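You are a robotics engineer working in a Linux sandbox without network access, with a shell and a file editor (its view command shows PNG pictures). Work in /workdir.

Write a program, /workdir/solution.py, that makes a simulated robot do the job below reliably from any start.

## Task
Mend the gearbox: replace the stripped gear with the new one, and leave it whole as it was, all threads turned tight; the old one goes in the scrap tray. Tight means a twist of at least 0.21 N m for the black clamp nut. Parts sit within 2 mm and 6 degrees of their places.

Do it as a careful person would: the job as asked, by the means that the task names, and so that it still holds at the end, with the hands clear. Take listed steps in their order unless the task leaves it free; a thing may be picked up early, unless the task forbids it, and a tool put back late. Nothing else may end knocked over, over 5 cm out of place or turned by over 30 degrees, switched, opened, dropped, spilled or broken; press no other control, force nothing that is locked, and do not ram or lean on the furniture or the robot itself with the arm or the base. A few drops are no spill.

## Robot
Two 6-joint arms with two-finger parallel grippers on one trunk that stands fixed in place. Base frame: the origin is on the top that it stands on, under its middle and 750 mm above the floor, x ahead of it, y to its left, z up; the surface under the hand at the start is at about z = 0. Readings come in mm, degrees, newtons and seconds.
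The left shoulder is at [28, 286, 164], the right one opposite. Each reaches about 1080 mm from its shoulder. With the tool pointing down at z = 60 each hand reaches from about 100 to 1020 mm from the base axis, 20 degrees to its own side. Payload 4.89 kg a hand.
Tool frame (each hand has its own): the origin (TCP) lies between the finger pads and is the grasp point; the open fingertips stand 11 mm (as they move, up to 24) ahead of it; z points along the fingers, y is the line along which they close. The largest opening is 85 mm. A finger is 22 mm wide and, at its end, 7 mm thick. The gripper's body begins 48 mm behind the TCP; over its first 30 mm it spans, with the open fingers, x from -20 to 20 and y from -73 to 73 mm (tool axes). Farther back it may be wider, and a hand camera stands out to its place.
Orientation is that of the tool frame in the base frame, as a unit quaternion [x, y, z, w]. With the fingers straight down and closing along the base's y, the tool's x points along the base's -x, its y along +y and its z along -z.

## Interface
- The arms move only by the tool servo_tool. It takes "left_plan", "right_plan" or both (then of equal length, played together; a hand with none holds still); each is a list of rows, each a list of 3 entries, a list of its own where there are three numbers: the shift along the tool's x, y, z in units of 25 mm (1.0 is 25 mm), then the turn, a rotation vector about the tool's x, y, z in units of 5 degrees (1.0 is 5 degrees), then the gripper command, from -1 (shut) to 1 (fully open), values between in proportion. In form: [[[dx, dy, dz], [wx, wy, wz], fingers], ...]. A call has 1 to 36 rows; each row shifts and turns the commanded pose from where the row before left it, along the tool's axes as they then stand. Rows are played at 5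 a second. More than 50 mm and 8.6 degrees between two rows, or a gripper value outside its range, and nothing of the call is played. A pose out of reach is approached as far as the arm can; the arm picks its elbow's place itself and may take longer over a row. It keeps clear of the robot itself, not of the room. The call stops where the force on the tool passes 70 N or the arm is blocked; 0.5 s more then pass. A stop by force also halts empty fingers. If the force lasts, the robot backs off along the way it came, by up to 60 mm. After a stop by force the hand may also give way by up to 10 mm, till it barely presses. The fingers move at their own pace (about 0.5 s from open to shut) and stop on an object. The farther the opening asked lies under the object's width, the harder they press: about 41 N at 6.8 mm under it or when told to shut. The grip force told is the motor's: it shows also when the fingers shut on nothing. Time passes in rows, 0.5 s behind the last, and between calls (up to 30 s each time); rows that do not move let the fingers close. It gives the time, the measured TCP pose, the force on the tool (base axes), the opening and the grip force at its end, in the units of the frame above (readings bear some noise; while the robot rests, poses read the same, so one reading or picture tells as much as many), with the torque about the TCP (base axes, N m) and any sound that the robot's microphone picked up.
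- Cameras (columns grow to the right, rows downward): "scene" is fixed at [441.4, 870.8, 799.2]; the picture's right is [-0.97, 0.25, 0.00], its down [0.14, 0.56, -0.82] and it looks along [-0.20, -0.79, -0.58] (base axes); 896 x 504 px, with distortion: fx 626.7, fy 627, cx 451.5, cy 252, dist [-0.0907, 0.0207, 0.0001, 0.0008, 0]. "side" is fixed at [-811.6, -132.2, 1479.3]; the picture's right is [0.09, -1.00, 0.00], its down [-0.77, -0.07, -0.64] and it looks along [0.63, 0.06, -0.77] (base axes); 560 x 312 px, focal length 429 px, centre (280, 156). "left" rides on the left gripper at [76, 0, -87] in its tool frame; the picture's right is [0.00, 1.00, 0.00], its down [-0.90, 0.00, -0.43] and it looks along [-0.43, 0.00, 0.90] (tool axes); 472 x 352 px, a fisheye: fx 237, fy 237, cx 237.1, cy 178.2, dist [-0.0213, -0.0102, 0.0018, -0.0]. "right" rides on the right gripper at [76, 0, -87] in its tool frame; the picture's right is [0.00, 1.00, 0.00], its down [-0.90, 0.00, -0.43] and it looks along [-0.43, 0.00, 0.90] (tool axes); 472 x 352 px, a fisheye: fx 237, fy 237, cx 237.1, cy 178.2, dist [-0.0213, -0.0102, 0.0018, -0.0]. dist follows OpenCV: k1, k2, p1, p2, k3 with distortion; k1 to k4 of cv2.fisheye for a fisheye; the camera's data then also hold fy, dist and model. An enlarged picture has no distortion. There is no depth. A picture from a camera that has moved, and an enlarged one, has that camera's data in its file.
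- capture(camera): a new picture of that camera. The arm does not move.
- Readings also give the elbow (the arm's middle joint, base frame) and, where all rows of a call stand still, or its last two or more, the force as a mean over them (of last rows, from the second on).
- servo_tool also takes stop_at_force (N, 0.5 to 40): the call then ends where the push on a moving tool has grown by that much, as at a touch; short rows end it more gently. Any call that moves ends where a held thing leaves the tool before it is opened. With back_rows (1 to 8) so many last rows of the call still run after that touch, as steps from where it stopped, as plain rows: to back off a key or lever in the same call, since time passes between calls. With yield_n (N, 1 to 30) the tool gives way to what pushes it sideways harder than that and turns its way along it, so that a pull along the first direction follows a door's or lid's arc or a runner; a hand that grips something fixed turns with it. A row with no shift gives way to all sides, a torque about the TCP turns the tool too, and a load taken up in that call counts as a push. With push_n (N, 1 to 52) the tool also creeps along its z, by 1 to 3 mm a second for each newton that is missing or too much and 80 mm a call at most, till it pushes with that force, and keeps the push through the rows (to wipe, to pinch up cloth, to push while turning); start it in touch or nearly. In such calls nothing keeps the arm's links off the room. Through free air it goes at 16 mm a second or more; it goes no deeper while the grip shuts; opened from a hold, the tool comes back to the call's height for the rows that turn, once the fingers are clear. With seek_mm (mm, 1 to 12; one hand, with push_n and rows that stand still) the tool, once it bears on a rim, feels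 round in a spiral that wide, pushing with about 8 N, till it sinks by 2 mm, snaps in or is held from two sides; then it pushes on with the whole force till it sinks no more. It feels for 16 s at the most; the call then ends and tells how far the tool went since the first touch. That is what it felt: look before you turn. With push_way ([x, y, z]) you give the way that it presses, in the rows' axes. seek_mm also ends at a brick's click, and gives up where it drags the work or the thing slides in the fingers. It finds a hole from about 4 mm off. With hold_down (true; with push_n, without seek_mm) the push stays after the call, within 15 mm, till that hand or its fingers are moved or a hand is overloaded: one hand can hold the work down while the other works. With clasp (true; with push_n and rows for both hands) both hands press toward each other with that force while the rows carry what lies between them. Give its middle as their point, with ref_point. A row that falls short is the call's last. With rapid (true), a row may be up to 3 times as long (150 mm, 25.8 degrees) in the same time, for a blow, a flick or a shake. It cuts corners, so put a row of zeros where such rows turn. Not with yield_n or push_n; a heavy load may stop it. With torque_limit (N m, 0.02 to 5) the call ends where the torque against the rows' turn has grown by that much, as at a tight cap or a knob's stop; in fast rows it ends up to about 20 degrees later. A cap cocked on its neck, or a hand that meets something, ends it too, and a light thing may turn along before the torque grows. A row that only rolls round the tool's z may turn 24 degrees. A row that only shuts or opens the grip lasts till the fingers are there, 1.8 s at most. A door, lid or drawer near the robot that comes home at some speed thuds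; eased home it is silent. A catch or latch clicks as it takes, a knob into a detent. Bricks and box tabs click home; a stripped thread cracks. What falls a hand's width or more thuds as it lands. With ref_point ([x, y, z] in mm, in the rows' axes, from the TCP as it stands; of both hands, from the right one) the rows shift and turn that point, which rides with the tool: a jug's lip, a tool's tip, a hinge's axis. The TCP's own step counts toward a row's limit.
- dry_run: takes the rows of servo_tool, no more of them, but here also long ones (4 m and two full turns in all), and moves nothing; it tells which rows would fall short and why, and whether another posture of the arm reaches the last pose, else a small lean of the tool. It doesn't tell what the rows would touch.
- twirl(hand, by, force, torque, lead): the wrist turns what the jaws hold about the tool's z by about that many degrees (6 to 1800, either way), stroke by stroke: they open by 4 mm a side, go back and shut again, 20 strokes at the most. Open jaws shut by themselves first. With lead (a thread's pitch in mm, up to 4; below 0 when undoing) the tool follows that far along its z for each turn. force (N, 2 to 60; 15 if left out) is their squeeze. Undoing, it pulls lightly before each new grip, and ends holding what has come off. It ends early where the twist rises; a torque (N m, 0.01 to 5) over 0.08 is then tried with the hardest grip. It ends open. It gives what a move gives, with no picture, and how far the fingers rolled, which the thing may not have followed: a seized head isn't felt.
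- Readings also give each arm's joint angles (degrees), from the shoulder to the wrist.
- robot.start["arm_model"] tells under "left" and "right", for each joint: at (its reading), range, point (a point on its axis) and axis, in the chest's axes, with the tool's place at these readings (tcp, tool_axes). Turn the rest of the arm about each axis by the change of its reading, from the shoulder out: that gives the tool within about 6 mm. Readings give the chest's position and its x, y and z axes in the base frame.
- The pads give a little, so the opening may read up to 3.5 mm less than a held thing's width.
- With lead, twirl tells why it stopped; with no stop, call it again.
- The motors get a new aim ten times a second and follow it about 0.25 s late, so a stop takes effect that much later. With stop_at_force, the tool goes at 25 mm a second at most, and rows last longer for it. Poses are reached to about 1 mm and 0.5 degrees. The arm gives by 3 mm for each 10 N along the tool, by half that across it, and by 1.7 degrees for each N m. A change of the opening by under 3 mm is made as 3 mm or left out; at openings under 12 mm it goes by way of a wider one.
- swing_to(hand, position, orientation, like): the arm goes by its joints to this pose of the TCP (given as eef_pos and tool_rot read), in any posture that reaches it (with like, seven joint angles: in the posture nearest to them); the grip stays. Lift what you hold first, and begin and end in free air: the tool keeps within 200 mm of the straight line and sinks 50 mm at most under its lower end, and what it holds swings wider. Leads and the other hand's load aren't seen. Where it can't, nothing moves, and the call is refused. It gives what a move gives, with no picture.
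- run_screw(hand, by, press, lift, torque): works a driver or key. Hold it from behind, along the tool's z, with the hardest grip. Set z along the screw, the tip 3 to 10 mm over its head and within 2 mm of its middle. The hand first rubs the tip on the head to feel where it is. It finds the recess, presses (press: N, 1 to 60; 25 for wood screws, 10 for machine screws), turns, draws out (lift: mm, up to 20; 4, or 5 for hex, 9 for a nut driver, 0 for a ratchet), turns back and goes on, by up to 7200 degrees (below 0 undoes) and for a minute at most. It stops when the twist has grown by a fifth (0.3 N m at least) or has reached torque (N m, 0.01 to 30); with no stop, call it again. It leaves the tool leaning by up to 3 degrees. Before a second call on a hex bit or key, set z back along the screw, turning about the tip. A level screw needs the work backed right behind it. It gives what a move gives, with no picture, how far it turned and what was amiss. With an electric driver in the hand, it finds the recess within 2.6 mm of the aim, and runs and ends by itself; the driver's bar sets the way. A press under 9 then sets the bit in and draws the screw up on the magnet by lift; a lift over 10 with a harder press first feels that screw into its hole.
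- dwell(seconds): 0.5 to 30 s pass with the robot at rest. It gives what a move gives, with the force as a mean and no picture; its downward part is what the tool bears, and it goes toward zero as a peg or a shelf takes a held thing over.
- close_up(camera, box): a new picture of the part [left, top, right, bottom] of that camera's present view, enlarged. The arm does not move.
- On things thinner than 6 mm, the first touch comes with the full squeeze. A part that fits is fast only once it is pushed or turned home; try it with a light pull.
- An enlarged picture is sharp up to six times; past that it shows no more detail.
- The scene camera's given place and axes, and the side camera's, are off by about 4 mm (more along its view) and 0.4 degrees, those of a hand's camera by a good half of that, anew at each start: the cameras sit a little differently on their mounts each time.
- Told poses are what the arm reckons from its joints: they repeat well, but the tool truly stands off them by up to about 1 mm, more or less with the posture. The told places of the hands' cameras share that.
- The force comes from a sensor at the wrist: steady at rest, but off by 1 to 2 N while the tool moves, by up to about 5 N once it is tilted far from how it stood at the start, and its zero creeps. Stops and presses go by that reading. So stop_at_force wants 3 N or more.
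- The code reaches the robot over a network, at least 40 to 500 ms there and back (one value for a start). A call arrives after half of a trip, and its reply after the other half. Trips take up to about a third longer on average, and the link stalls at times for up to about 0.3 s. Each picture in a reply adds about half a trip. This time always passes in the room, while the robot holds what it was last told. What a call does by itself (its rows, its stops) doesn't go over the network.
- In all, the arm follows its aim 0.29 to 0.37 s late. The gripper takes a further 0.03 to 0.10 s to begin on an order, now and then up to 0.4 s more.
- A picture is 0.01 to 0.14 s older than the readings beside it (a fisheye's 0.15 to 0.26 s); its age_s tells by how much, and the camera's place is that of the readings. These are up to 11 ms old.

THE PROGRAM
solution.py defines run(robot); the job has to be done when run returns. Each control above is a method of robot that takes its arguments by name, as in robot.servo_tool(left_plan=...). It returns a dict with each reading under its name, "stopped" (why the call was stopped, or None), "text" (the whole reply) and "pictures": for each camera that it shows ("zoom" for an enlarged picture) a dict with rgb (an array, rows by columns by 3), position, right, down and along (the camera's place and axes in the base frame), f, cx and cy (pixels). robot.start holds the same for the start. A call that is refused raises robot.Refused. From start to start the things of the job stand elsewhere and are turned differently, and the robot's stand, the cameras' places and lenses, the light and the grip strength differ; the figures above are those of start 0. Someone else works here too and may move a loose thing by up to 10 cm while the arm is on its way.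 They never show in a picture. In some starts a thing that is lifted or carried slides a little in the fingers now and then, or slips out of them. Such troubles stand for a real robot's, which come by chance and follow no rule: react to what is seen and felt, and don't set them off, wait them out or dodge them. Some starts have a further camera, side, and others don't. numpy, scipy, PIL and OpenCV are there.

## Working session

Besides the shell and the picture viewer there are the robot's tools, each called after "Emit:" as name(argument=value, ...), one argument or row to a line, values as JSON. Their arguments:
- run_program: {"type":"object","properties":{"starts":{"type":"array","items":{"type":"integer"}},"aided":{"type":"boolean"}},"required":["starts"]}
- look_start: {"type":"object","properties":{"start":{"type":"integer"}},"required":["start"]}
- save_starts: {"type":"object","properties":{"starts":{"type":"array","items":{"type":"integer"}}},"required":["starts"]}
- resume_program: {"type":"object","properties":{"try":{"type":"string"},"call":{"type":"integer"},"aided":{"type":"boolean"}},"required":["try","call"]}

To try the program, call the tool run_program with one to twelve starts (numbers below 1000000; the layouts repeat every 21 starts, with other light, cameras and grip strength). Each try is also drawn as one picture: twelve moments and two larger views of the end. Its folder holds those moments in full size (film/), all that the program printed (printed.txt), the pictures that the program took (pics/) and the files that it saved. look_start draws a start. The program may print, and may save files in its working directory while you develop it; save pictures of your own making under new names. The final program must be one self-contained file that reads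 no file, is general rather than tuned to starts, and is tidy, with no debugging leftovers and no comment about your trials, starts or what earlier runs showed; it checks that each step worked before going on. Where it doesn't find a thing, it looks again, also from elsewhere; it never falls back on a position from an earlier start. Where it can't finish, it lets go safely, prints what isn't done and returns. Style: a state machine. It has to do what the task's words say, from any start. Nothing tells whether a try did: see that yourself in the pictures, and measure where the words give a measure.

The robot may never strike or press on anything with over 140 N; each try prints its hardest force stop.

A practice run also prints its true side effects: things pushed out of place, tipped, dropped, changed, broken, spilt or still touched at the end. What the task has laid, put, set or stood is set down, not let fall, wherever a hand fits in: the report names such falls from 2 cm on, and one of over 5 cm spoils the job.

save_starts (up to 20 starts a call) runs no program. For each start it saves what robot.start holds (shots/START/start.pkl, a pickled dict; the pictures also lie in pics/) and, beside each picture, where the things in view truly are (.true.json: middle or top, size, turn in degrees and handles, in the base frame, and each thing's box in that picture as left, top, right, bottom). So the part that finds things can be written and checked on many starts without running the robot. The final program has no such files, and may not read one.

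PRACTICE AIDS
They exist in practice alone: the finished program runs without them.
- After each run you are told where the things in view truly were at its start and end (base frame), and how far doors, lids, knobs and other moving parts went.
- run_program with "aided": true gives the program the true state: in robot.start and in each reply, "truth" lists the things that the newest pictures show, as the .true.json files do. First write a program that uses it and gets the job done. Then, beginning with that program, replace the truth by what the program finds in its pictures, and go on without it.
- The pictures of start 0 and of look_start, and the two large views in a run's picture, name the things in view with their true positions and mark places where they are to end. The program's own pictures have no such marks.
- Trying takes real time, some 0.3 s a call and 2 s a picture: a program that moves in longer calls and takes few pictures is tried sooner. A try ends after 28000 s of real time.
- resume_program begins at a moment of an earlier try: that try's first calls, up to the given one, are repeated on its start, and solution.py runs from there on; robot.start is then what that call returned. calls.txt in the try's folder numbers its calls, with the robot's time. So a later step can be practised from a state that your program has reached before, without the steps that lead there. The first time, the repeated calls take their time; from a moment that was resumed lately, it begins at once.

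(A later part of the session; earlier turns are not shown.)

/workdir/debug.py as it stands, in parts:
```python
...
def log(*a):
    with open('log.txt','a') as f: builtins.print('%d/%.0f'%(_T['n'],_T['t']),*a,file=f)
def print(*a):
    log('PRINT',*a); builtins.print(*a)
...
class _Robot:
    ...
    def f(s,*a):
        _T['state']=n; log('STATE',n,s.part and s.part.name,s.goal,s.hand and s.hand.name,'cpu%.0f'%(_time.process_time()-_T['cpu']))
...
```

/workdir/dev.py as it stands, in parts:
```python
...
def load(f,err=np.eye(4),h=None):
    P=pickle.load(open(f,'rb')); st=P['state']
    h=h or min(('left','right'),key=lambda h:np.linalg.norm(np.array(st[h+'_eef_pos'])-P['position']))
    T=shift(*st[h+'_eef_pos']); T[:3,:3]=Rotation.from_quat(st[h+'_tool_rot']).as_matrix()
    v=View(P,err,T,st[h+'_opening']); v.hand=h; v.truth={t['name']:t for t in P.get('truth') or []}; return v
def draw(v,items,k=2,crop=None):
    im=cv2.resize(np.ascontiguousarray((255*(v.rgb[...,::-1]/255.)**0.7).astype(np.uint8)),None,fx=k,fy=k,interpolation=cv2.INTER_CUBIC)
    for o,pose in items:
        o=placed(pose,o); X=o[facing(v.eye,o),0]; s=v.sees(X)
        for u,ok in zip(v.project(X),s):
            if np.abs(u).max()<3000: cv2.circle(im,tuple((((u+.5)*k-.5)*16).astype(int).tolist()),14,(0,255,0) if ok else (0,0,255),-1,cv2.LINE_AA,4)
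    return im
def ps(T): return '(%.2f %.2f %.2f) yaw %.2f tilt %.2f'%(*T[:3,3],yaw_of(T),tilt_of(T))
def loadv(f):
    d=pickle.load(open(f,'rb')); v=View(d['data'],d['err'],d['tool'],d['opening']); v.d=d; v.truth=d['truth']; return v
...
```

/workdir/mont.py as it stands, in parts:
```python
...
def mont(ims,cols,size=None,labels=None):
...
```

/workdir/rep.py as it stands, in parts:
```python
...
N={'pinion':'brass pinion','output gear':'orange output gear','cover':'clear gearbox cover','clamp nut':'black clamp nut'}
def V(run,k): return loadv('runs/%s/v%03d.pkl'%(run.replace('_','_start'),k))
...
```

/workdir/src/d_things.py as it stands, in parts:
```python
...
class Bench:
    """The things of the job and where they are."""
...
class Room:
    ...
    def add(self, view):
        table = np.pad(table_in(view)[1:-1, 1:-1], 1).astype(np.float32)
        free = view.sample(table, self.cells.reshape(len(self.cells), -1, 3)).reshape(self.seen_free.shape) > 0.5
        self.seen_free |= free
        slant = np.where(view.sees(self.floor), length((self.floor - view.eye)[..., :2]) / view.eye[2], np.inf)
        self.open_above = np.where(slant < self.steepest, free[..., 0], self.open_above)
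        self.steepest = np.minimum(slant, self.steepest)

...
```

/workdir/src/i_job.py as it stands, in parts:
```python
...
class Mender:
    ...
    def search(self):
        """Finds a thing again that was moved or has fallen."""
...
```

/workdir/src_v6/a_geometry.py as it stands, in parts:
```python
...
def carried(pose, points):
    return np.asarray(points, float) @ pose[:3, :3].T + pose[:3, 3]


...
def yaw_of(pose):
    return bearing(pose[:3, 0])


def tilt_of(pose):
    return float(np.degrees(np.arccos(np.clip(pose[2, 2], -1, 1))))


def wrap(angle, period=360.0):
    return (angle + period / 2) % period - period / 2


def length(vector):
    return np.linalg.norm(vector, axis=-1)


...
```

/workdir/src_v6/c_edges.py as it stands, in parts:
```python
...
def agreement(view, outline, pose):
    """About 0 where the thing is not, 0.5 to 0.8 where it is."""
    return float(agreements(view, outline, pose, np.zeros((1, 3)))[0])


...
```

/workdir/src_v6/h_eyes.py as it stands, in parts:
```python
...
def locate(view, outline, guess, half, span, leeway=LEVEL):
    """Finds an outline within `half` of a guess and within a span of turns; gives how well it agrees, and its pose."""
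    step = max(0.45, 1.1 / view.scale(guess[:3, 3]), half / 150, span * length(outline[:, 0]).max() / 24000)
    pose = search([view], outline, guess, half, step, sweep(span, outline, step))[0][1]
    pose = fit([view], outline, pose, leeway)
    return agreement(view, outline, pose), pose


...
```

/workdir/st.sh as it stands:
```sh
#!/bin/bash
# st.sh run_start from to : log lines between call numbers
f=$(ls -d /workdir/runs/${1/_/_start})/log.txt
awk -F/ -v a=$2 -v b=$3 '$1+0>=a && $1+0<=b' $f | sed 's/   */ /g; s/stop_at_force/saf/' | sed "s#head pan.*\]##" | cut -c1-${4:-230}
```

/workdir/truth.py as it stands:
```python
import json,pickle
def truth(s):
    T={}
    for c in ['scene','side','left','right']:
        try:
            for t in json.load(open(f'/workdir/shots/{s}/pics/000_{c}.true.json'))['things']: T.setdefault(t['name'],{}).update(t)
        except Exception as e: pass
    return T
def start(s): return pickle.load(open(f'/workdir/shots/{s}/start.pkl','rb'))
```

Emit:
run_program(
  starts=[516,558,579,600,621,642,542,563,535,536,538,525],
  aided=true,
)

```text
start 516: the program ran to its end; ended at 894 s after 490 calls; force stops 0; side effects: none; picture: runs/036_start516/film.png
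truly, at the start (base frame, mm): gearbox case middle [214.0, 450.0, 45.0], turned 97.0 degrees; brass pinion middle [221.0, 395.0, 59.0], turned 97.0 degrees; new gear middle [93.0, 162.0, 14.0], turned 84.0 degrees; orange output gear middle [210.0, 482.0, 82.0], turned 97.0 degrees; clear gearbox cover middle [214.0, 450.0, 84.0], turned 97.0 degrees; black clamp nut middle [216.0, 435.0, 93.0], turned 97.0 degrees; stripped gear middle [216.0, 435.0, 64.0], turned 97.0 degrees; gears scrap top [88.0, 740.0, 4.0], turned 112.0 degrees
truly, at the end (base frame, mm): gearbox case middle [213.0, 448.0, 45.0], turned 97.0 degrees; brass pinion middle [220.0, 392.0, 59.0], turned 96.0 degrees; new gear middle [215.0, 432.0, 64.0], turned -172.0 degrees; orange output gear middle [209.0, 480.0, 82.0], turned 97.0 degrees; clear gearbox cover middle [213.0, 448.0, 84.0], turned 97.0 degrees; black clamp nut middle [215.0, 432.0, 93.0], turned 164.0 degrees; stripped gear middle [101.0, 736.0, 14.0], turned -159.0 degrees; gears scrap top [88.0, 740.0, 4.0], turned 112.0 degrees
set_down: the stripped gear slipped out of the fingers
The gearbox is mended; its nut was turned to 0.33 N m.

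start 558: the program ran to its end; ended at 1568 s after 673 calls; force stops 0; side effects: none; picture: runs/036_start558/film.png
truly, at the start (base frame, mm): gearbox case middle [214.0, 451.0, 45.0], turned 97.0 degrees; brass pinion middle [221.0, 395.0, 59.0], turned 97.0 degrees; new gear middle [93.0, 162.0, 14.0], turned 84.0 degrees; orange output gear middle [210.0, 482.0, 82.0], turned 97.0 degrees; clear gearbox cover middle [214.0, 451.0, 84.0], turned 97.0 degrees; black clamp nut middle [216.0, 435.0, 93.0], turned 97.0 degrees; stripped gear middle [216.0, 435.0, 64.0], turned 97.0 degrees; gears scrap top [88.0, 740.0, 4.0], turned 112.0 degrees
truly, at the end (base frame, mm): gearbox case middle [213.0, 448.0, 45.0], turned 97.0 degrees; brass pinion middle [221.0, 393.0, 59.0], turned 97.0 degrees; new gear middle [215.0, 432.0, 64.0], turned -172.0 degrees; orange output gear middle [209.0, 479.0, 82.0], turned 97.0 degrees; clear gearbox cover middle [213.0, 447.0, 84.0], turned 97.0 degrees; black clamp nut middle [215.0, 432.0, 93.0], turned -23.0 degrees; stripped gear middle [103.0, 724.0, 14.0], turned -128.0 degrees; gears scrap top [88.0, 740.0, 4.0], turned 112.0 degrees
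take: the stripped gear is not where it was expected
take: the stripped gear is not where it was expected
take: the stripped gear is not where it was expected
take: the stripped gear is not where it was expected
take: the stripped gear is not where it was expected
take: the stripped gear is not where it was expected
take: the stripped gear is not where it was expected
The gearbox is mended; its nut was turned to 0.32 N m.

start 579: the program ran to its end; ended at 847 s after 482 calls; force stops 0; side effects: none; picture: runs/036_start579/film.png
truly, at the start (base frame, mm): gearbox case middle [214.0, 451.0, 45.0], turned 97.0 degrees; brass pinion middle [221.0, 395.0, 59.0], turned 97.0 degrees; new gear middle [93.0, 162.0, 14.0], turned 84.0 degrees; orange output gear middle [210.0, 482.0, 82.0], turned 97.0 degrees; clear gearbox cover middle [214.0, 451.0, 84.0], turned 97.0 degrees; black clamp nut middle [216.0, 435.0, 93.0], turned 97.0 degrees; stripped gear middle [216.0, 435.0, 64.0], turned 97.0 degrees; gears scrap top [88.0, 740.0, 4.0], turned 112.0 degrees
truly, at the end (base frame, mm): gearbox case middle [214.0, 448.0, 45.0], turned 97.0 degrees; brass pinion middle [221.0, 392.0, 59.0], turned 97.0 degrees; new gear middle [216.0, 432.0, 64.0], turned -172.0 degrees; orange output gear middle [209.0, 480.0, 82.0], turned 98.0 degrees; clear gearbox cover middle [214.0, 448.0, 84.0], turned 97.0 degrees; black clamp nut middle [216.0, 432.0, 93.0], turned 146.0 degrees; stripped gear middle [112.0, 728.0, 14.0], turned 172.0 degrees; gears scrap top [88.0, 740.0, 4.0], turned 112.0 degrees
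take: the left arm was stopped on its way
take: the left arm was stopped on its way
The gearbox is mended; its nut was turned to 0.36 N m.

start 600: the program ran to its end; ended at 813 s after 473 calls; force stops 0; side effects: none; picture: runs/036_start600/film.png
truly, at the start (base frame, mm): gearbox case middle [214.0, 450.0, 45.0], turned 97.0 degrees; brass pinion middle [221.0, 395.0, 59.0], turned 97.0 degrees; new gear middle [93.0, 162.0, 14.0], turned 84.0 degrees; orange output gear middle [210.0, 482.0, 82.0], turned 97.0 degrees; clear gearbox cover middle [214.0, 450.0, 84.0], turned 97.0 degrees; black clamp nut middle [216.0, 435.0, 93.0], turned 97.0 degrees; stripped gear middle [216.0, 435.0, 64.0], turned 97.0 degrees; gears scrap top [88.0, 740.0, 4.0], turned 112.0 degrees
truly, at the end (base frame, mm): gearbox case middle [213.0, 447.0, 45.0], turned 97.0 degrees; brass pinion middle [221.0, 392.0, 59.0], turned 97.0 degrees; new gear middle [215.0, 432.0, 64.0], turned 9.0 degrees; orange output gear middle [209.0, 479.0, 82.0], turned 95.0 degrees; clear gearbox cover middle [214.0, 448.0, 84.0], turned 97.0 degrees; black clamp nut middle [216.0, 432.0, 93.0], turned 139.0 degrees; stripped gear middle [110.0, 722.0, 14.0], turned 112.0 degrees; gears scrap top [88.0, 740.0, 4.0], turned 112.0 degrees
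The gearbox is mended; its nut was turned to 0.31 N m.

start 621: the program ran to its end; ended at 1117 s after 513 calls; force stops 0; side effects: none; picture: runs/036_start621/film.png
truly, at the start (base frame, mm): gearbox case middle [214.0, 451.0, 45.0], turned 97.0 degrees; brass pinion middle [221.0, 395.0, 59.0], turned 97.0 degrees; new gear middle [93.0, 162.0, 14.0], turned 84.0 degrees; orange output gear middle [210.0, 482.0, 82.0], turned 97.0 degrees; clear gearbox cover middle [214.0, 451.0, 84.0], turned 97.0 degrees; black clamp nut middle [216.0, 435.0, 93.0], turned 97.0 degrees; stripped gear middle [216.0, 435.0, 64.0], turned 97.0 degrees; gears scrap top [88.0, 740.0, 4.0], turned 112.0 degrees
truly, at the end (base frame, mm): gearbox case middle [214.0, 448.0, 45.0], turned 97.0 degrees; brass pinion middle [221.0, 393.0, 59.0], turned 97.0 degrees; new gear middle [216.0, 433.0, 64.0], turned -172.0 degrees; orange output gear middle [210.0, 480.0, 82.0], turned 98.0 degrees; clear gearbox cover middle [214.0, 448.0, 84.0], turned 98.0 degrees; black clamp nut middle [216.0, 432.0, 93.0], turned 111.0 degrees; stripped gear middle [100.0, 733.0, 14.0], turned 112.0 degrees; gears scrap top [88.0, 740.0, 4.0], turned 112.0 degrees
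lift: the cover slipped out of the fingers
The gearbox is mended; its nut was turned to 0.36 N m.

start 642: the program ran to its end; ended at 1413 s after 656 calls; force stops 0; side effects: none; picture: runs/036_start642/film.png
truly, at the start (base frame, mm): gearbox case middle [214.0, 450.0, 45.0], turned 97.0 degrees; brass pinion middle [221.0, 395.0, 59.0], turned 97.0 degrees; new gear middle [93.0, 162.0, 14.0], turned 84.0 degrees; orange output gear middle [210.0, 482.0, 82.0], turned 97.0 degrees; clear gearbox cover middle [214.0, 450.0, 84.0], turned 97.0 degrees; black clamp nut middle [216.0, 435.0, 93.0], turned 97.0 degrees; stripped gear middle [216.0, 435.0, 64.0], turned 97.0 degrees; gears scrap top [88.0, 740.0, 4.0], turned 112.0 degrees
truly, at the end (base frame, mm): gearbox case middle [213.0, 448.0, 45.0], turned 97.0 degrees; brass pinion middle [221.0, 392.0, 59.0], turned 95.0 degrees; new gear middle [215.0, 432.0, 64.0], turned -172.0 degrees; orange output gear middle [210.0, 480.0, 82.0], turned 97.0 degrees; clear gearbox cover middle [213.0, 448.0, 84.0], turned 96.0 degrees; black clamp nut middle [215.0, 432.0, 93.0], turned 161.0 degrees; stripped gear middle [102.0, 728.0, 14.0], turned -69.0 degrees; gears scrap top [88.0, 740.0, 4.0], turned 112.0 degrees
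lift: the cover slipped out of the fingers
take: the fingers did not get hold of the cover
take: the fingers did not get hold of the cover
lift: the cover slipped out of the fingers
take: the new gear is not where it was expected
The gearbox is mended; its nut was turned to 0.31 N m.

start 542: the program ran to its end; ended at 572 s after 297 calls; force stops 0; side effects: none; picture: runs/036_start542/film.png
truly, at the start (base frame, mm): gearbox case middle [475.0, 190.0, 45.0], turned 79.0 degrees; brass pinion middle [465.0, 135.0, 59.0], turned 79.0 degrees; new gear middle [388.0, -149.0, 14.0], turned 88.0 degrees; orange output gear middle [481.0, 221.0, 82.0], turned 79.0 degrees; clear gearbox cover middle [475.0, 190.0, 84.0], turned 79.0 degrees; black clamp nut middle [472.0, 174.0, 93.0], turned 79.0 degrees; stripped gear middle [472.0, 174.0, 64.0], turned 79.0 degrees; gears scrap top [393.0, 406.0, 4.0], turned 62.0 degrees; scrap tray middle [393.0, 406.0, 26.0], turned 62.0 degrees; spares tray middle [384.0, -148.0, 21.0], turned 88.0 degrees; gearbox leaflet middle [181.0, 19.0, 133.0], turned 87.0 degrees; blue plug middle [388.0, 648.0, 9.0], turned 0.0 degrees; blue plug middle [432.0, 648.0, 9.0], turned 0.0 degrees; red plug middle [350.0, 648.0, 10.0], turned 0.0 degrees; white plug middle [470.0, 646.0, 10.0], turned 0.0 degrees; red plug middle [306.0, 648.0, 10.0], turned 0.0 degrees
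truly, at the end (base frame, mm): gearbox case middle [475.0, 190.0, 45.0], turned 79.0 degrees; brass pinion middle [464.0, 135.0, 59.0], turned 79.0 degrees; new gear middle [472.0, 174.0, 64.0], turned -11.0 degrees; orange output gear middle [481.0, 222.0, 82.0], turned 79.0 degrees; clear gearbox cover middle [475.0, 190.0, 84.0], turned 79.0 degrees; black clamp nut middle [472.0, 174.0, 93.0], turned -104.0 degrees; stripped gear middle [415.0, 423.0, 14.0], turned 120.0 degrees; gears scrap top [393.0, 406.0, 4.0], turned 62.0 degrees
The gearbox is mended; its nut was turned to 0.32 N m.

start 563: the program ran to its end; ended at 601 s after 303 calls; force stops 0; side effects: none; picture: runs/036_start563/film.png
truly, at the start (base frame, mm): gearbox case middle [475.0, 190.0, 45.0], turned 79.0 degrees; brass pinion middle [465.0, 135.0, 59.0], turned 79.0 degrees; new gear middle [388.0, -149.0, 14.0], turned 88.0 degrees; orange output gear middle [481.0, 221.0, 82.0], turned 79.0 degrees; clear gearbox cover middle [475.0, 190.0, 84.0], turned 79.0 degrees; black clamp nut middle [472.0, 174.0, 93.0], turned 79.0 degrees; stripped gear middle [472.0, 174.0, 64.0], turned 79.0 degrees; gears scrap top [393.0, 407.0, 4.0], turned 62.0 degrees; scrap tray middle [393.0, 407.0, 26.0], turned 62.0 degrees; blue plug middle [432.0, 649.0, 9.0], turned 0.0 degrees; blue plug middle [388.0, 649.0, 9.0], turned 0.0 degrees; white plug middle [470.0, 646.0, 10.0], turned 0.0 degrees; red plug middle [350.0, 648.0, 10.0], turned 0.0 degrees; white plug middle [514.0, 646.0, 10.0], turned 0.0 degrees; spares tray middle [384.0, -148.0, 21.0], turned 88.0 degrees; red plug middle [306.0, 648.0, 10.0], turned 0.0 degrees
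truly, at the end (base frame, mm): gearbox case middle [474.0, 190.0, 45.0], turned 79.0 degrees; brass pinion middle [463.0, 135.0, 59.0], turned 79.0 degrees; new gear middle [471.0, 174.0, 64.0], turned 79.0 degrees; orange output gear middle [480.0, 221.0, 82.0], turned 79.0 degrees; clear gearbox cover middle [474.0, 189.0, 84.0], turned 78.0 degrees; black clamp nut middle [471.0, 174.0, 93.0], turned 76.0 degrees; stripped gear middle [394.0, 407.0, 14.0], turned -179.0 degrees; gears scrap top [393.0, 407.0, 4.0], turned 62.0 degrees
The gearbox is mended; its nut was turned to 0.31 N m.

start 535: the program ran to its end; ended at 916 s after 460 calls; force stops 0; side effects: none; picture: runs/036_start535/film.png
truly, at the start (base frame, mm): gearbox case middle [208.0, -298.0, 45.0], turned -54.0 degrees; brass pinion middle [174.0, -253.0, 59.0], turned -54.0 degrees; new gear middle [233.0, -20.0, 14.0], turned -93.0 degrees; orange output gear middle [227.0, -324.0, 82.0], turned -54.0 degrees; clear gearbox cover middle [208.0, -298.0, 84.0], turned -54.0 degrees; black clamp nut middle [198.0, -285.0, 93.0], turned -54.0 degrees; stripped gear middle [198.0, -285.0, 64.0], turned -54.0 degrees; gears scrap top [198.0, -607.0, 4.0], turned -110.0 degrees; gearbox leaflet middle [482.0, -312.0, 133.0], turned -72.0 degrees; spares tray middle [237.0, -21.0, 21.0], turned -93.0 degrees; scrap tray middle [198.0, -607.0, 26.0], turned -110.0 degrees
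truly, at the end (base frame, mm): gearbox case middle [207.0, -296.0, 45.0], turned -54.0 degrees; brass pinion middle [173.0, -251.0, 59.0], turned -54.0 degrees; new gear middle [197.0, -284.0, 64.0], turned -53.0 degrees; orange output gear middle [226.0, -322.0, 82.0], turned 166.0 degrees; clear gearbox cover middle [207.0, -297.0, 84.0], turned -54.0 degrees; black clamp nut middle [197.0, -283.0, 93.0], turned 76.0 degrees; stripped gear middle [200.0, -631.0, 14.0], turned -20.0 degrees; gears scrap top [198.0, -607.0, 4.0], turned -110.0 degrees
set_down: the stripped gear slipped out of the fingers
set_down: the right hand reaches no place for the stripped gear
lift: the output gear slipped out of the fingers
The gearbox is mended; its nut was turned to 0.33 N m.

start 536: the program ran to its end; ended at 800 s after 458 calls; force stops 0; side effects: none; picture: runs/036_start536/film.png
truly, at the start (base frame, mm): gearbox case middle [119.0, -156.0, 45.0], turned -19.0 degrees; brass pinion middle [66.0, -138.0, 59.0], turned -19.0 degrees; new gear middle [201.0, 186.0, 14.0], turned -99.0 degrees; orange output gear middle [149.0, -167.0, 82.0], turned -19.0 degrees; clear gearbox cover middle [119.0, -156.0, 84.0], turned -19.0 degrees; black clamp nut middle [104.0, -151.0, 93.0], turned -19.0 degrees; stripped gear middle [104.0, -151.0, 64.0], turned -19.0 degrees; gears scrap top [198.0, -381.0, 4.0], turned -94.0 degrees; gearbox leaflet middle [427.0, -112.0, 133.0], turned -86.0 degrees; green plug middle [376.0, -596.0, 11.0], turned -180.0 degrees; green plug middle [332.0, -596.0, 11.0], turned 180.0 degrees; red plug middle [294.0, -598.0, 10.0], turned -180.0 degrees; red plug middle [250.0, -598.0, 10.0], turned -180.0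 degrees; green lead middle [354.0, -698.0, 7.0]; blue plug middle [212.0, -598.0, 9.0], turned -180.0 degrees; red lead middle [272.0, -699.0, 7.0]
truly, at the end (base frame, mm): gearbox case middle [119.0, -155.0, 45.0], turned -20.0 degrees; brass pinion middle [66.0, -136.0, 59.0], turned -20.0 degrees; new gear middle [104.0, -150.0, 64.0], turned -19.0 degrees; orange output gear middle [149.0, -166.0, 82.0], turned 70.0 degrees; clear gearbox cover middle [119.0, -155.0, 84.0], turned -20.0 degrees; black clamp nut middle [104.0, -150.0, 93.0], turned -116.0 degrees; stripped gear middle [205.0, -359.0, 14.0], turned 23.0 degrees; gears scrap top [198.0, -381.0, 4.0], turned -94.0 degrees
take: the output gear is not where it was expected
The gearbox is mended; its nut was turned to 0.33 N m.

start 538: the program ran to its end; ended at 682 s after 365 calls; force stops 0; side effects: none; picture: runs/036_start538/film.png
truly, at the start (base frame, mm): gearbox case middle [246.0, -289.0, 45.0], turned -97.0 degrees; brass pinion middle [253.0, -233.0, 59.0], turned -97.0 degrees; new gear middle [214.0, -92.0, 14.0], turned -86.0 degrees; orange output gear middle [242.0, -321.0, 82.0], turned -97.0 degrees; clear gearbox cover middle [246.0, -289.0, 84.0], turned -97.0 degrees; black clamp nut middle [248.0, -273.0, 93.0], turned -97.0 degrees; stripped gear middle [248.0, -273.0, 64.0], turned -97.0 degrees; gears scrap top [231.0, -629.0, 4.0], turned -113.0 degrees; gearbox leaflet middle [470.0, -330.0, 133.0], turned -97.0 degrees; spares tray middle [218.0, -92.0, 21.0], turned -86.0 degrees; blue t-shirt middle [310.0, 272.0, 28.0], its own corners (two of the hem, then the upper outer ends) [[252.0, 220.0, 2.0], [289.0, 308.0, 1.0],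 [369.0, 208.0, 1.0], [327.0, 225.0, 37.0]], the middle of its top edge [335.0, 235.0, 29.0], 22% lying open; green plug middle [376.0, -846.0, 11.0], turned -180.0 degrees; scrap tray middle [231.0, -629.0, 26.0], turned -113.0 degrees; green plug middle [332.0, -846.0, 11.0], turned 180.0 degrees
truly, at the end (base frame, mm): gearbox case middle [246.0, -287.0, 45.0], turned -97.0 degrees; brass pinion middle [253.0, -232.0, 59.0], turned -97.0 degrees; new gear middle [248.0, -272.0, 64.0], turned -97.0 degrees; orange output gear middle [242.0, -319.0, 82.0], turned -7.0 degrees; clear gearbox cover middle [245.0, -288.0, 84.0], turned -97.0 degrees; black clamp nut middle [248.0, -271.0, 93.0], turned 37.0 degrees; stripped gear middle [235.0, -660.0, 14.0], turned 67.0 degrees; gears scrap top [231.0, -629.0, 4.0], turned -113.0 degrees
The gearbox is mended; its nut was turned to 0.35 N m.

start 525: the program ran to its end; ended at 750 s after 376 calls; force stops 0; side effects: none; picture: runs/036_start525/film.png
truly, at the start (base frame, mm): gearbox case middle [142.0, -8.0, 45.0], turned -72.0 degrees; brass pinion middle [125.0, 45.0, 59.0], turned -72.0 degrees; new gear middle [238.0, 250.0, 14.0], turned -83.0 degrees; orange output gear middle [152.0, -38.0, 82.0], turned -72.0 degrees; clear gearbox cover middle [142.0, -8.0, 84.0], turned -72.0 degrees; black clamp nut middle [137.0, 7.0, 93.0], turned -72.0 degrees; stripped gear middle [137.0, 7.0, 64.0], turned -72.0 degrees; gears scrap top [212.0, -373.0, 4.0], turned -73.0 degrees; gearbox leaflet middle [468.0, -90.0, 133.0], turned -99.0 degrees; spares tray middle [242.0, 251.0, 21.0], turned -83.0 degrees
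truly, at the end (base frame, mm): gearbox case middle [140.0, -11.0, 45.0], turned -71.0 degrees; brass pinion middle [122.0, 42.0, 59.0], turned -71.0 degrees; new gear middle [135.0, 5.0, 64.0], turned -71.0 degrees; orange output gear middle [151.0, -41.0, 82.0], turned -71.0 degrees; clear gearbox cover middle [140.0, -11.0, 84.0], turned -71.0 degrees; black clamp nut middle [135.0, 5.0, 93.0], turned -135.0 degrees; stripped gear middle [209.0, -349.0, 14.0], turned -71.0 degrees; gears scrap top [212.0, -373.0, 4.0], turned -73.0 degrees
The gearbox is mended; its nut was turned to 0.36 N m.
```

```bash
cd /workdir && cp -r src src_v7; n=$(grep -m1 "PRINT" runs/036_start558/log.txt | cut -d/ -f1); ./st.sh 036_558 $((n-4)) $((n+1)) 200 | tail -22; grep "PRINT\|  plan\|  sight strip" runs/036_start558/log.txt | awk -F/ -v a=$n '$1+0>=a' | head -44 | cut -c1-150; grep -B2 "PRINT take" runs/036_start558/log.txt | grep loc | cut -c1-150
```

```text
231/460 l 5 (287.7 -131.5 153.3) q-11 F (-1.5 -1.4 -0.9) T0.22 op 85.2 0.1
232/461 l 1 (287.8 -131.4 152.6) q-11 F (-1.7 -2.0 -1.1) T0.26 op 85.2 0.1
232/461 calibrate left None (1.41 1.85 2.01) (-0.31 0.20 -0.07) err (0.2 0.1 0.1) y-0 truetilt 0
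233/461 loc v33 n354 share 0.67 (292.0 -138.8 0.0) y8.9 t0.0 d (-0.2 0.2 0.0) -0.1
233/461 loc v33 n354 share 0.40 (290.6 -135.7 4.0) y9.0 t0.0 d (-1.5 3.2 0.0) 0.0
233/461 sight stripped gear None (292.0 -138.8 0.0) y8.9 t0.0 err (-0.0 0.2 0.1) y-0 truetilt 0
233/461 STATE take stripped gear scrap left cpu69
233/461 plan left lean -45 w 26.6 (287.8 -129.2 35.3) y113.9 t135.0 taker None
234/465 l 5 (287.9 -131.2 53.9) q-11 F (-1.9 -2.0 -0.7) T0.28 op 39.1 0.0
235/465 loc v34 n354 share 0.19 (292.3 -138.9 0.0) y37.9 t0.0 d (0.4 -0.1 0.0) 29.0
235/465 loc v34 n354 share 0.14 (287.7 -128.2 4.0) y8.2 t0.0 d (-4.3 10.5 0.0) -0.7
235/465 PRINT take: the stripped gear is not where it was expected
235/465 STATE recover stripped gear scrap left cpu72
236/472 l 21 {'saf': 5} (287.7 -130.9 153.5) q-11 F (-2.0 -1.6 -1.3) T0.24 op 39.1 0.0
235/465 PRINT take: the stripped gear is not where it was expected
243/482   plan left lean -45 w 26.6 (287.1 -131.1 35.3) y114.1 t135.0 taker None
248/496   sight stripped gear None (292.1 -139.0 0.0) y8.9 t0.0 err (0.1 0.0 0.1) y-0 truetilt 0
248/496   plan left lean -45 w 26.6 (287.9 -129.5 35.3) y113.9 t135.0 taker None
250/501 PRINT take: the stripped gear is not where it was expected
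258/517   plan left lean -45 w 26.6 (287.2 -130.8 35.3) y114.1 t135.0 taker None
263/532   sight stripped gear None (292.3 -139.1 0.0) y8.9 t0.0 err (0.3 -0.1 0.1) y-0 truetilt 0
263/532   plan left lean -45 w 26.6 (288.0 -129.6 35.3) y113.9 t135.0 taker None
265/536 PRINT take: the stripped gear is not where it was expected
287/606   plan left lean -45 w 26.6 (287.4 -130.3 35.3) y114.1 t135.0 taker None
292/643   sight stripped gear None (292.0 -139.0 0.0) y8.9 t0.0 err (0.0 0.0 0.1) y-0 truetilt 0
292/643   plan left lean -45 w 26.6 (287.8 -129.5 35.3) y113.9 t135.0 taker None
294/648 PRINT take: the stripped gear is not where it was expected
320/719   plan left lean -45 w 26.6 (287.3 -130.3 35.3) y114.1 t135.0 taker None
325/756   sight stripped gear None (292.3 -139.0 0.0) y8.9 t0.0 err (0.3 -0.0 0.1) y-0 truetilt 0
325/756   plan left lean -45 w 26.6 (288.1 -129.5 35.3) y113.9 t135.0 taker None
327/761 PRINT take: the stripped gear is not where it was expected
353/836   plan left lean -45 w 26.6 (287.1 -130.4 35.3) y114.1 t135.0 taker None
358/871   sight stripped gear None (292.2 -138.6 0.0) y8.9 t0.0 err (0.2 0.4 0.1) y-0 truetilt 0
358/871   plan left lean -45 w 26.6 (288.0 -129.1 35.3) y113.9 t135.0 taker None
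360/876 PRINT take: the stripped gear is not where it was expected
382/944   plan left lean -45 w 26.6 (287.5 -130.2 35.3) y114.1 t135.0 taker None
387/983   sight stripped gear None (292.2 -139.1 0.0) y8.9 t0.0 err (0.2 -0.1 0.1) y-0 truetilt 0
387/983   plan left lean -45 w 26.6 (288.0 -129.6 35.3) y113.9 t135.0 taker None
389/987 PRINT take: the stripped gear is not where it was expected
411/1048   plan left lean -45 w 26.6 (287.4 -130.2 35.3) y114.2 t135.0 taker None
416/1086   sight stripped gear None (292.2 -139.1 0.0) y8.9 t0.0 err (0.2 -0.1 0.1) y-0 truetilt 0
416/1086   plan left lean -45 w 26.6 (287.9 -129.6 35.3) y113.9 t135.0 taker None
418/1090   sight stripped gear None (292.0 -138.1 0.0) y8.9 t0.0 err (-0.0 0.9 0.1) y-0 truetilt 0
431/1122   sight stripped gear None (211.3 298.7 0.0) y-170.9 t0.0 err (1.3 -0.3 0.1) y0 truetilt 0
431/1122   plan left lean 45 w 26.6 (215.5 289.2 35.3) y114.1 t135.0 taker None
434/1130   sight stripped gear None (211.2 299.1 0.0) y-170.9 t0.0 err (1.2 0.1 0.1) y0 truetilt 0
434/1130   plan left lean 45 w 26.6 (215.4 289.6 35.3) y114.1 t135.0 taker None
436/1134   sight stripped gear None (210.6 299.4 0.0) y-170.9 t0.0 err (0.6 0.4 0.1) y0 truetilt 0
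454/1168   sight stripped gear None (103.6 723.8 4.0) y-128.3 t0.0 err (0.6 -0.2 0.1) y-0 truetilt 0
454/1168   plan left lean -30 w 26.6 (96.7 156.3 40.8) y-20.9 t150.0 taker right
457/1179   plan left lean -30 w 26.6 (100.2 159.1 40.8) y-20.9 t150.0 taker right
472/1209   plan right lean 15 w 26.6 (294.5 -142.6 36.6) y159.4 t165.0 taker None
477/1221   plan right lean 15 w 26.6 (293.9 -143.9 36.6) y159.7 t165.0 taker None
500/1262   plan right lean 15 w 24 (193.5 -80.2 38.8) y-142.6 t165.0 taker None
505/1272   plan right lean 15 w 24 (193.6 -80.2 38.8) y-142.6 t165.0 taker None
524/1306   plan right lean 15 w 38 (272.5 97.7 30.6) y127.5 t165.0 taker None
527/1312   plan right lean 15 w 38 (272.3 97.7 30.6) y127.8 t165.0 taker None
545/1348   plan right lean 0 w 30 (268.9 -60.0 38.5) y-152.1 t180.0 taker None
235/465       loc v34 n354 share 0.19 (292.3 -138.9 0.0) y37.9 t0.0 d (0.4 -0.1 0.0) 29.0
235/465       loc v34 n354 share 0.14 (287.7 -128.2 4.0) y8.2 t0.0 d (-4.3 10.5 0.0) -0.7
250/501       loc v38 n354 share 0.18 (292.1 -138.7 0.0) y37.9 t0.0 d (-0.1 0.3 0.0) 29.0
250/501       loc v38 n354 share 0.14 (287.2 -128.0 4.0) y8.0 t0.0 d (-5.0 11.0 0.0) -0.9
265/536       loc v42 n354 share 0.18 (292.1 -138.6 0.0) y37.8 t0.0 d (-0.2 0.6 0.0) 28.9
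265/536       loc v42 n354 share 0.13 (287.3 -127.8 4.0) y7.9 t0.0 d (-5.0 11.3 0.0) -1.0
294/648       loc v50 n354 share 0.18 (292.0 -138.6 0.0) y37.9 t0.0 d (-0.1 0.4 0.0) 29.0
294/648       loc v50 n354 share 0.13 (287.1 -127.8 4.0) y7.8 t0.0 d (-4.9 11.2 0.0) -1.1
327/761       loc v58 n354 share 0.19 (292.0 -138.5 0.0) y38.0 t0.0 d (-0.3 0.5 0.0) 29.1
327/761       loc v58 n354 share 0.13 (287.3 -128.0 4.0) y7.9 t0.0 d (-5.0 11.1 0.0) -1.0
360/876       loc v66 n354 share 0.17 (291.9 -138.3 0.0) y37.8 t0.0 d (-0.3 0.3 0.0) 28.9
360/876       loc v66 n354 share 0.14 (287.1 -127.5 4.0) y7.6 t0.0 d (-5.1 11.1 0.0) -1.3
389/987       loc v74 n354 share 0.17 (291.8 -138.8 0.0) y37.6 t0.0 d (-0.4 0.3 0.0) 28.7
389/987       loc v74 n354 share 0.14 (287.2 -128.0 4.0) y7.6 t0.0 d (-5.1 11.1 0.0) -1.3
```

```bash
cd /workdir && grep -B4 "PRINT take" runs/036_start579/log.txt | sed 's/   */ /g' | cut -c1-330;  grep -A12 "PRINT take" runs/036_start579/log.txt | grep plan
```

```text
254/460 loc v39 n354 share 0.47 (93.2 161.2 4.0) y58.0 t0.0 d (0.0 0.5 0.0) -25.9
254/460 sight new gear None (93.2 161.2 4.0) y58.0 t0.0 err (0.2 -0.8 0.1) y-26 truetilt 0
255/463 l 6 (96.6 155.0 59.0) q-175 F (-0.7 -0.7 -0.3) T-0.08 op 38.8 0.1
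256/464 l 3 (96.6 155.0 59.0) q-176 F (-1.1 -0.6 -0.6) T-0.10 op 38.8 0.0 left hand out of reach, approached as far as the arm can: row 1 (row 1: joint 6 at its end (1 is at the shoulder); short by 5.0 mm and 2.0 degrees)
256/464 PRINT take: the left arm was stopped on its way
--
263/476 loc v41 n354 share 0.45 (93.6 161.1 4.0) y57.9 t0.0 d (0.9 0.4 0.0) -25.9
263/476 sight new gear None (93.6 161.1 4.0) y57.9 t0.0 err (0.6 -0.9 0.1) y-26 truetilt 0
264/479 l 6 (96.8 155.3 57.4) q-175 F (-0.5 -1.2 -0.8) T-0.10 op 38.8 0.0
265/480 l 3 (96.8 155.3 57.4) q-175 F (-0.5 -0.9 -0.8) T-0.08 op 38.8 0.0 left hand out of reach, approached as far as the arm can: row 1 (row 1: joint 6 at its end (1 is at the shoulder); short by 5.0 mm and 2.0 degrees)
265/480 PRINT take: the left arm was stopped on its way
258/470   plan left lean -30 w 26.6 (99.6 159.2 40.8) y-17.0 t150.0 taker right
261/473   plan left lean -30 w 26.6 (98.9 158.3 40.8) y-21.2 t150.0 taker right
269/494   plan left lean 30 w 26.6 (100.0 159.2 40.8) y162.9 t150.0 taker right
```

```bash
cd /workdir && python3 -c "
from rep import *
b=Bench(); ims=[]
for run,k,n in (('036_558',34,'stripped gear'),('036_558',82,'stripped gear'),('036_579',39,'new gear')):
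    v=V(run,k); p=v.d['things'][n][0]; print(v.rgb.shape,agreement(v,b.old.outline,p),locate(v,b.old.outline,p,15,8)[0],locate(v,b.old.outline,p,15,0)[0],locate(v,b.old.outline,p,4,8)[0],ps(locate(v,b.old.outline,p,15,8)[1]),ps(p)); ims.append(draw(v,[(b.old.outline,p)],1))
cv2.imwrite('v/a.jpg',mont(ims,3,(500,500)))
"; sed -n 200,282p src/c_edges.py
```

```text
(472, 472, 3) 0.19415159268861595 0.3429933011472786 0.3429933011472786 0.3429933011472786 (292.10 -138.27 0.00) yaw 8.81 tilt 0.00 (291.98 -138.76 0.00) yaw 8.91 tilt 0.00
(472, 472, 3) 0.14281641463569159 0.35929756712155536 0.35929756712155536 0.35929756712155536 (291.96 -138.14 0.00) yaw 8.86 tilt 0.00 (292.15 -139.09 0.00) yaw 8.89 tilt 0.00
(472, 472, 3) 0.3464861046594519 0.5929507760168852 0.5929507760168852 0.5929507760168852 (93.11 161.20 4.00) yaw 83.71 tilt 0.00 (93.16 160.69 4.00) yaw 83.83 tilt 0.00


def search(views, outline, guess, half, step, yaws, most=1):
    """Slides and turns an outline in the plane of a guessed pose; gives the best places as (score, pose)."""
    shapes = [placed(turn(z=yaw), outline) for yaw in yaws]
    shapes = [shape[facing(views[0].eye, placed(guess, shape))] for shape in shapes]
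    margin = int(length(outline[:, 0, :2]).max() / step) + 2
    points = grid(0, np.add(half, margin * step), step)
    size = [fft.next_fast_len(n) for n in points.shape[:2]]
    layer = 2 * step
    levels = np.unique(np.round(np.vstack(shapes)[:, 0, 2] / layer))
    fields = [fft.fft2(edge_field(views, carried(guess, points + level * layer * UP), step), size) for level in levels]
    inside = np.s_[margin:points.shape[0] - margin, margin:points.shape[1] - margin]
    best, best_yaw = np.full(points[inside].shape[:2], -1.0), np.zeros(points[inside].shape[:2])
    for yaw, shape in zip(yaws, shapes):
        spectrum = np.zeros(size, np.complex64)
        for level, level_field in zip(levels, fields):
            spots, tangents, _ = shape[np.round(shape[:, 0, 2] / layer) == level, :, :2].transpose(1, 2, 0)
            stamp = np.zeros(size, np.complex64)
            np.add.at(stamp, tuple(np.round(spots / step).astype(int)), (tangents[0] + 1j * tangents[1]) ** 2)
            spectrum += level_field * fft.fft2(stamp).conj()
        score = fft.ifft2(spectrum).real[inside] / max(len(shape), 1)
        best_yaw[score > best] = yaw
        best = np.maximum(best, score)
    return [(best[peak], guess @ upright(points[inside][peak], best_yaw[peak])) for peak in peaks(best, margin, most)]


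def peaks(scores, spacing, most):
    """Where the highest local maxima lie."""
    found = np.argwhere(scores == ndimage.maximum_filter(scores, spacing))
    return sorted(map(tuple, found), key=lambda peak: -scores[peak])[:most]


def directions(count, lowest=-1.0):
    """Directions spread evenly from straight up to a lowest upward part."""
    z = np.linspace(1, lowest, count)[:, None]
    return np.sqrt(1 - z ** 2) * heading(137.508 * np.arange(count)) + z * UP


def rim_clues(view, cells, ways, toothed):
    """For each way and cell, how much a picture suggests a rim there. Teeth show as edges that run all ways."""
    def spread(image, mm):
        return ndimage.gaussian_filter(image, mm * scale)

    scale, spots = view.scale(cells.mean((0, 1, 2))), view.project(cells)
    found = edge_map(view.tone, 0.3 * scale, 0.025 / scale)
    common = spread(found, 1.7)
    clues = spread(np.abs(found), 1.7) - np.abs(common) if toothed else common / (np.abs(common) + 0.2)
    clues = ndimage.map_coordinates(clues - spread(clues, 6), np.moveaxis(spots, -1, 0)[::-1], order=1)
    if toothed:
        return clues
    slopes = np.stack([(view.project(cells + axis) - spots) @ [1, 1j] for axis in np.eye(3)], -1) / scale
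    shadows = ((slopes @ way) ** 2 for way in ways)
    return np.array([np.float32((clues.conj() * shadow).real / np.maximum(np.abs(shadow), 0.5)) for shadow in shadows])


def hunt(views, rims, toothed, centre, half, step):
    """Searches a box over the table for a part's round rims at any tilt; gives its likeliest poses."""
    margin = int(length(rims[:, 0]).max() / step) + 1
    ticks = [middle + step * np.arange(-reach // step - margin, reach // step + margin + 1)
             for middle, reach in zip(centre, half)]
    cells = np.stack(np.meshgrid(*ticks, indexing="ij"), -1)
    ways = directions(1 if toothed else 40, 0.0)
    clues = np.zeros((len(ways), *cells.shape[:3]), np.float32)
    for view in views:
        clues += rim_clues(view, cells, ways, toothed)
    clues[..., ticks[2] < -1.5 * step] = -1
    inside = cells[(slice(margin, -margin),) * 3]
    found = []
    for axes in np.split(directions(120), 6):
        scores = np.zeros((len(axes), *inside.shape[:3]), np.float32)
        for score, axis in zip(scores, axes):
            shape = placed(tipping(UP, axis), rims)
            shown = sum(facing(view.eye - centre, shape) for view in views) > len(views) / 3
            for point, tangent, _ in shape[shown]:
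                corner = np.round(point / step).astype(int) + margin
                score += clues[np.abs(ways @ tangent).argmax()][tuple(map(slice, corner, corner + score.shape))]
            score /= np.sqrt(max(shown.sum(), 1))
        found += [shift(*inside[peak]) @ tipping(UP, axes[scores[(..., *peak)].argmax()])
                  for peak in peaks(scores.max(0), 7, 5)]
    return found
```

View /workdir/v/a.jpg

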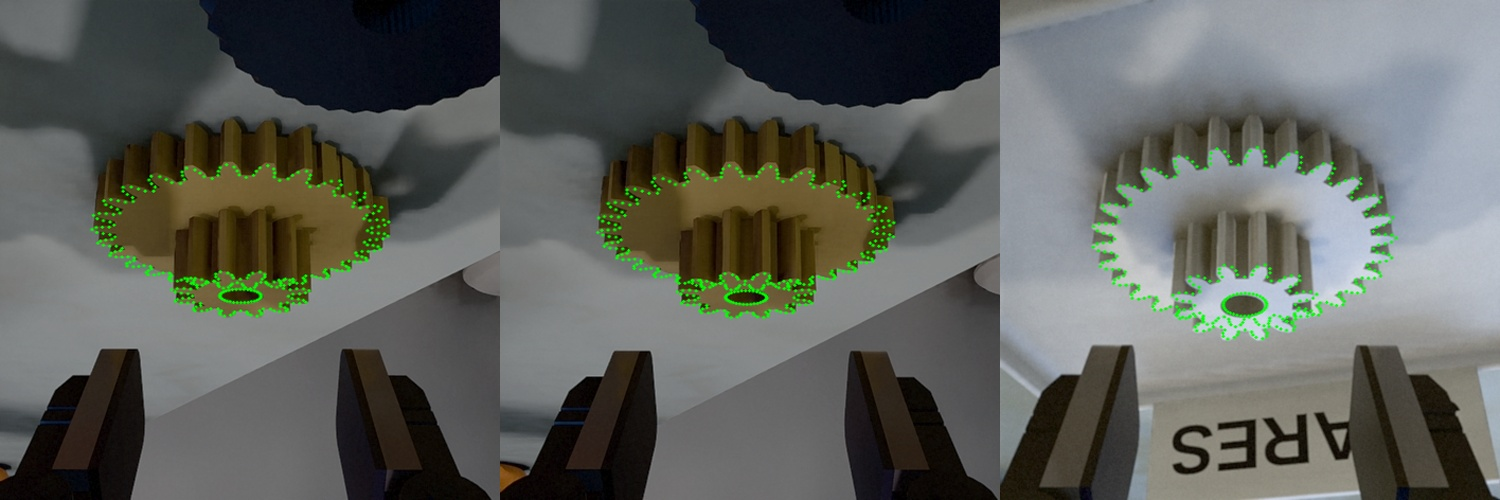

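```bash
cd /workdir && cat > t57.py <<'EOF'
from rep import *
import re
b=Bench(); P={p.name:p for p in b.parts}; out=[]
runs=sorted(d for d in glob.glob('runs/0[23]*_start*') if os.path.exists(d+'/v008.pkl') and int(d[5:8])>=27)
for d in runs[int(sys.argv[1])::2]:
    st=None; ids=set()
    for l in open(d+'/log.txt'):
        if 'STATE' in l: st=l.split()[2]
        elif st=='take' and ' loc v' in l: ids.add(int(re.search(r'loc v(\d+)',l)[1]))
    for k in sorted(ids):
        v=loadv(d+'/v%03d.pkl'%k); p=P[v.d['part']]; pose=v.d['things'][p.name][0]; t=v.truth.get(N.get(p.name,p.name))
        s,q=locate(v,p.outline,pose,4,min(p.period,8))
        e=lambda q:length((carried(q,[p.middle,0,0])-t['centre'])[:2]) if t else 99
        out.append((d[5:],k,p.name,s,e(pose),e(q),180-tilt_of(v.tool),wrap(yaw_of(q)-yaw_of(pose))))
pickle.dump(out,open('/tmp/c%s.pkl'%sys.argv[1],'wb'))
EOF
export OMP_NUM_THREADS=1; (timeout 550 python3 t57.py 0 & timeout 550 python3 t57.py 1; wait); python3 -c "
import pickle,numpy as np
D=pickle.load(open('/tmp/c0.pkl','rb'))+pickle.load(open('/tmp/c1.pkl','rb'))
for n in sorted({d[2] for d in D}):
    T=sorted([d for d in D if d[2]==n and d[4]<5],key=lambda d:d[3]); F=sorted([d for d in D if d[2]==n and d[4]>=5],key=lambda d:-d[3])
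    print(n,len(T),'true low:',['%.2f/%d'%(d[3],d[6]) for d in T[:12]],'max err before %.1f after %.1f'%(max(d[4] for d in T),max(d[5] for d in T)))
    print('    moved',len(F),['%.2f(%d>%.0f)'%(d[3],d[4],d[5]) for d in F[:8]])
"
```

```text
clamp nut 84 true low: ['0.42/0', '0.49/0', '0.49/0', '0.54/0', '0.55/0', '0.56/0', '0.57/0', '0.57/0', '0.58/0', '0.58/0', '0.59/0', '0.59/0'] max err before 2.0 after 2.2
    moved 0 []
cover 106 true low: ['0.50/0', '0.50/15', '0.53/15', '0.55/15', '0.56/0', '0.57/14', '0.58/0', '0.59/15', '0.59/0', '0.59/0', '0.60/15', '0.60/0'] max err before 2.0 after 2.2
    moved 4 ['0.18(39>38)', '0.11(29>30)', '0.11(29>32)', '0.08(31>28)']
new gear 113 true low: ['0.57/30', '0.59/30', '0.59/29', '0.62/0', '0.64/0', '0.64/14', '0.65/15', '0.65/0', '0.65/0', '0.65/0', '0.66/0', '0.66/0'] max err before 2.1 after 2.0
    moved 2 ['0.08(29>27)', '0.05(30>32)']
output gear 90 true low: ['0.59/14', '0.70/0', '0.70/0', '0.70/14', '0.71/14', '0.71/0', '0.71/0', '0.71/0', '0.72/14', '0.72/0', '0.72/0', '0.72/0'] max err before 2.1 after 1.9
    moved 8 ['0.07(59>58)', '0.06(83>85)', '0.06(40>40)', '0.05(63>68)', '0.04(51>51)', '0.04(30>33)', '0.04(66>69)', '0.03(92>94)']
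stripped gear 36 true low: ['0.34/45', '0.34/45', '0.34/45', '0.35/45', '0.35/45', '0.36/45', '0.36/45', '0.36/45', '0.49/0', '0.56/14', '0.56/45', '0.56/15'] max err before 1.8 after 2.1
    moved 1 ['0.05(87>91)']
```

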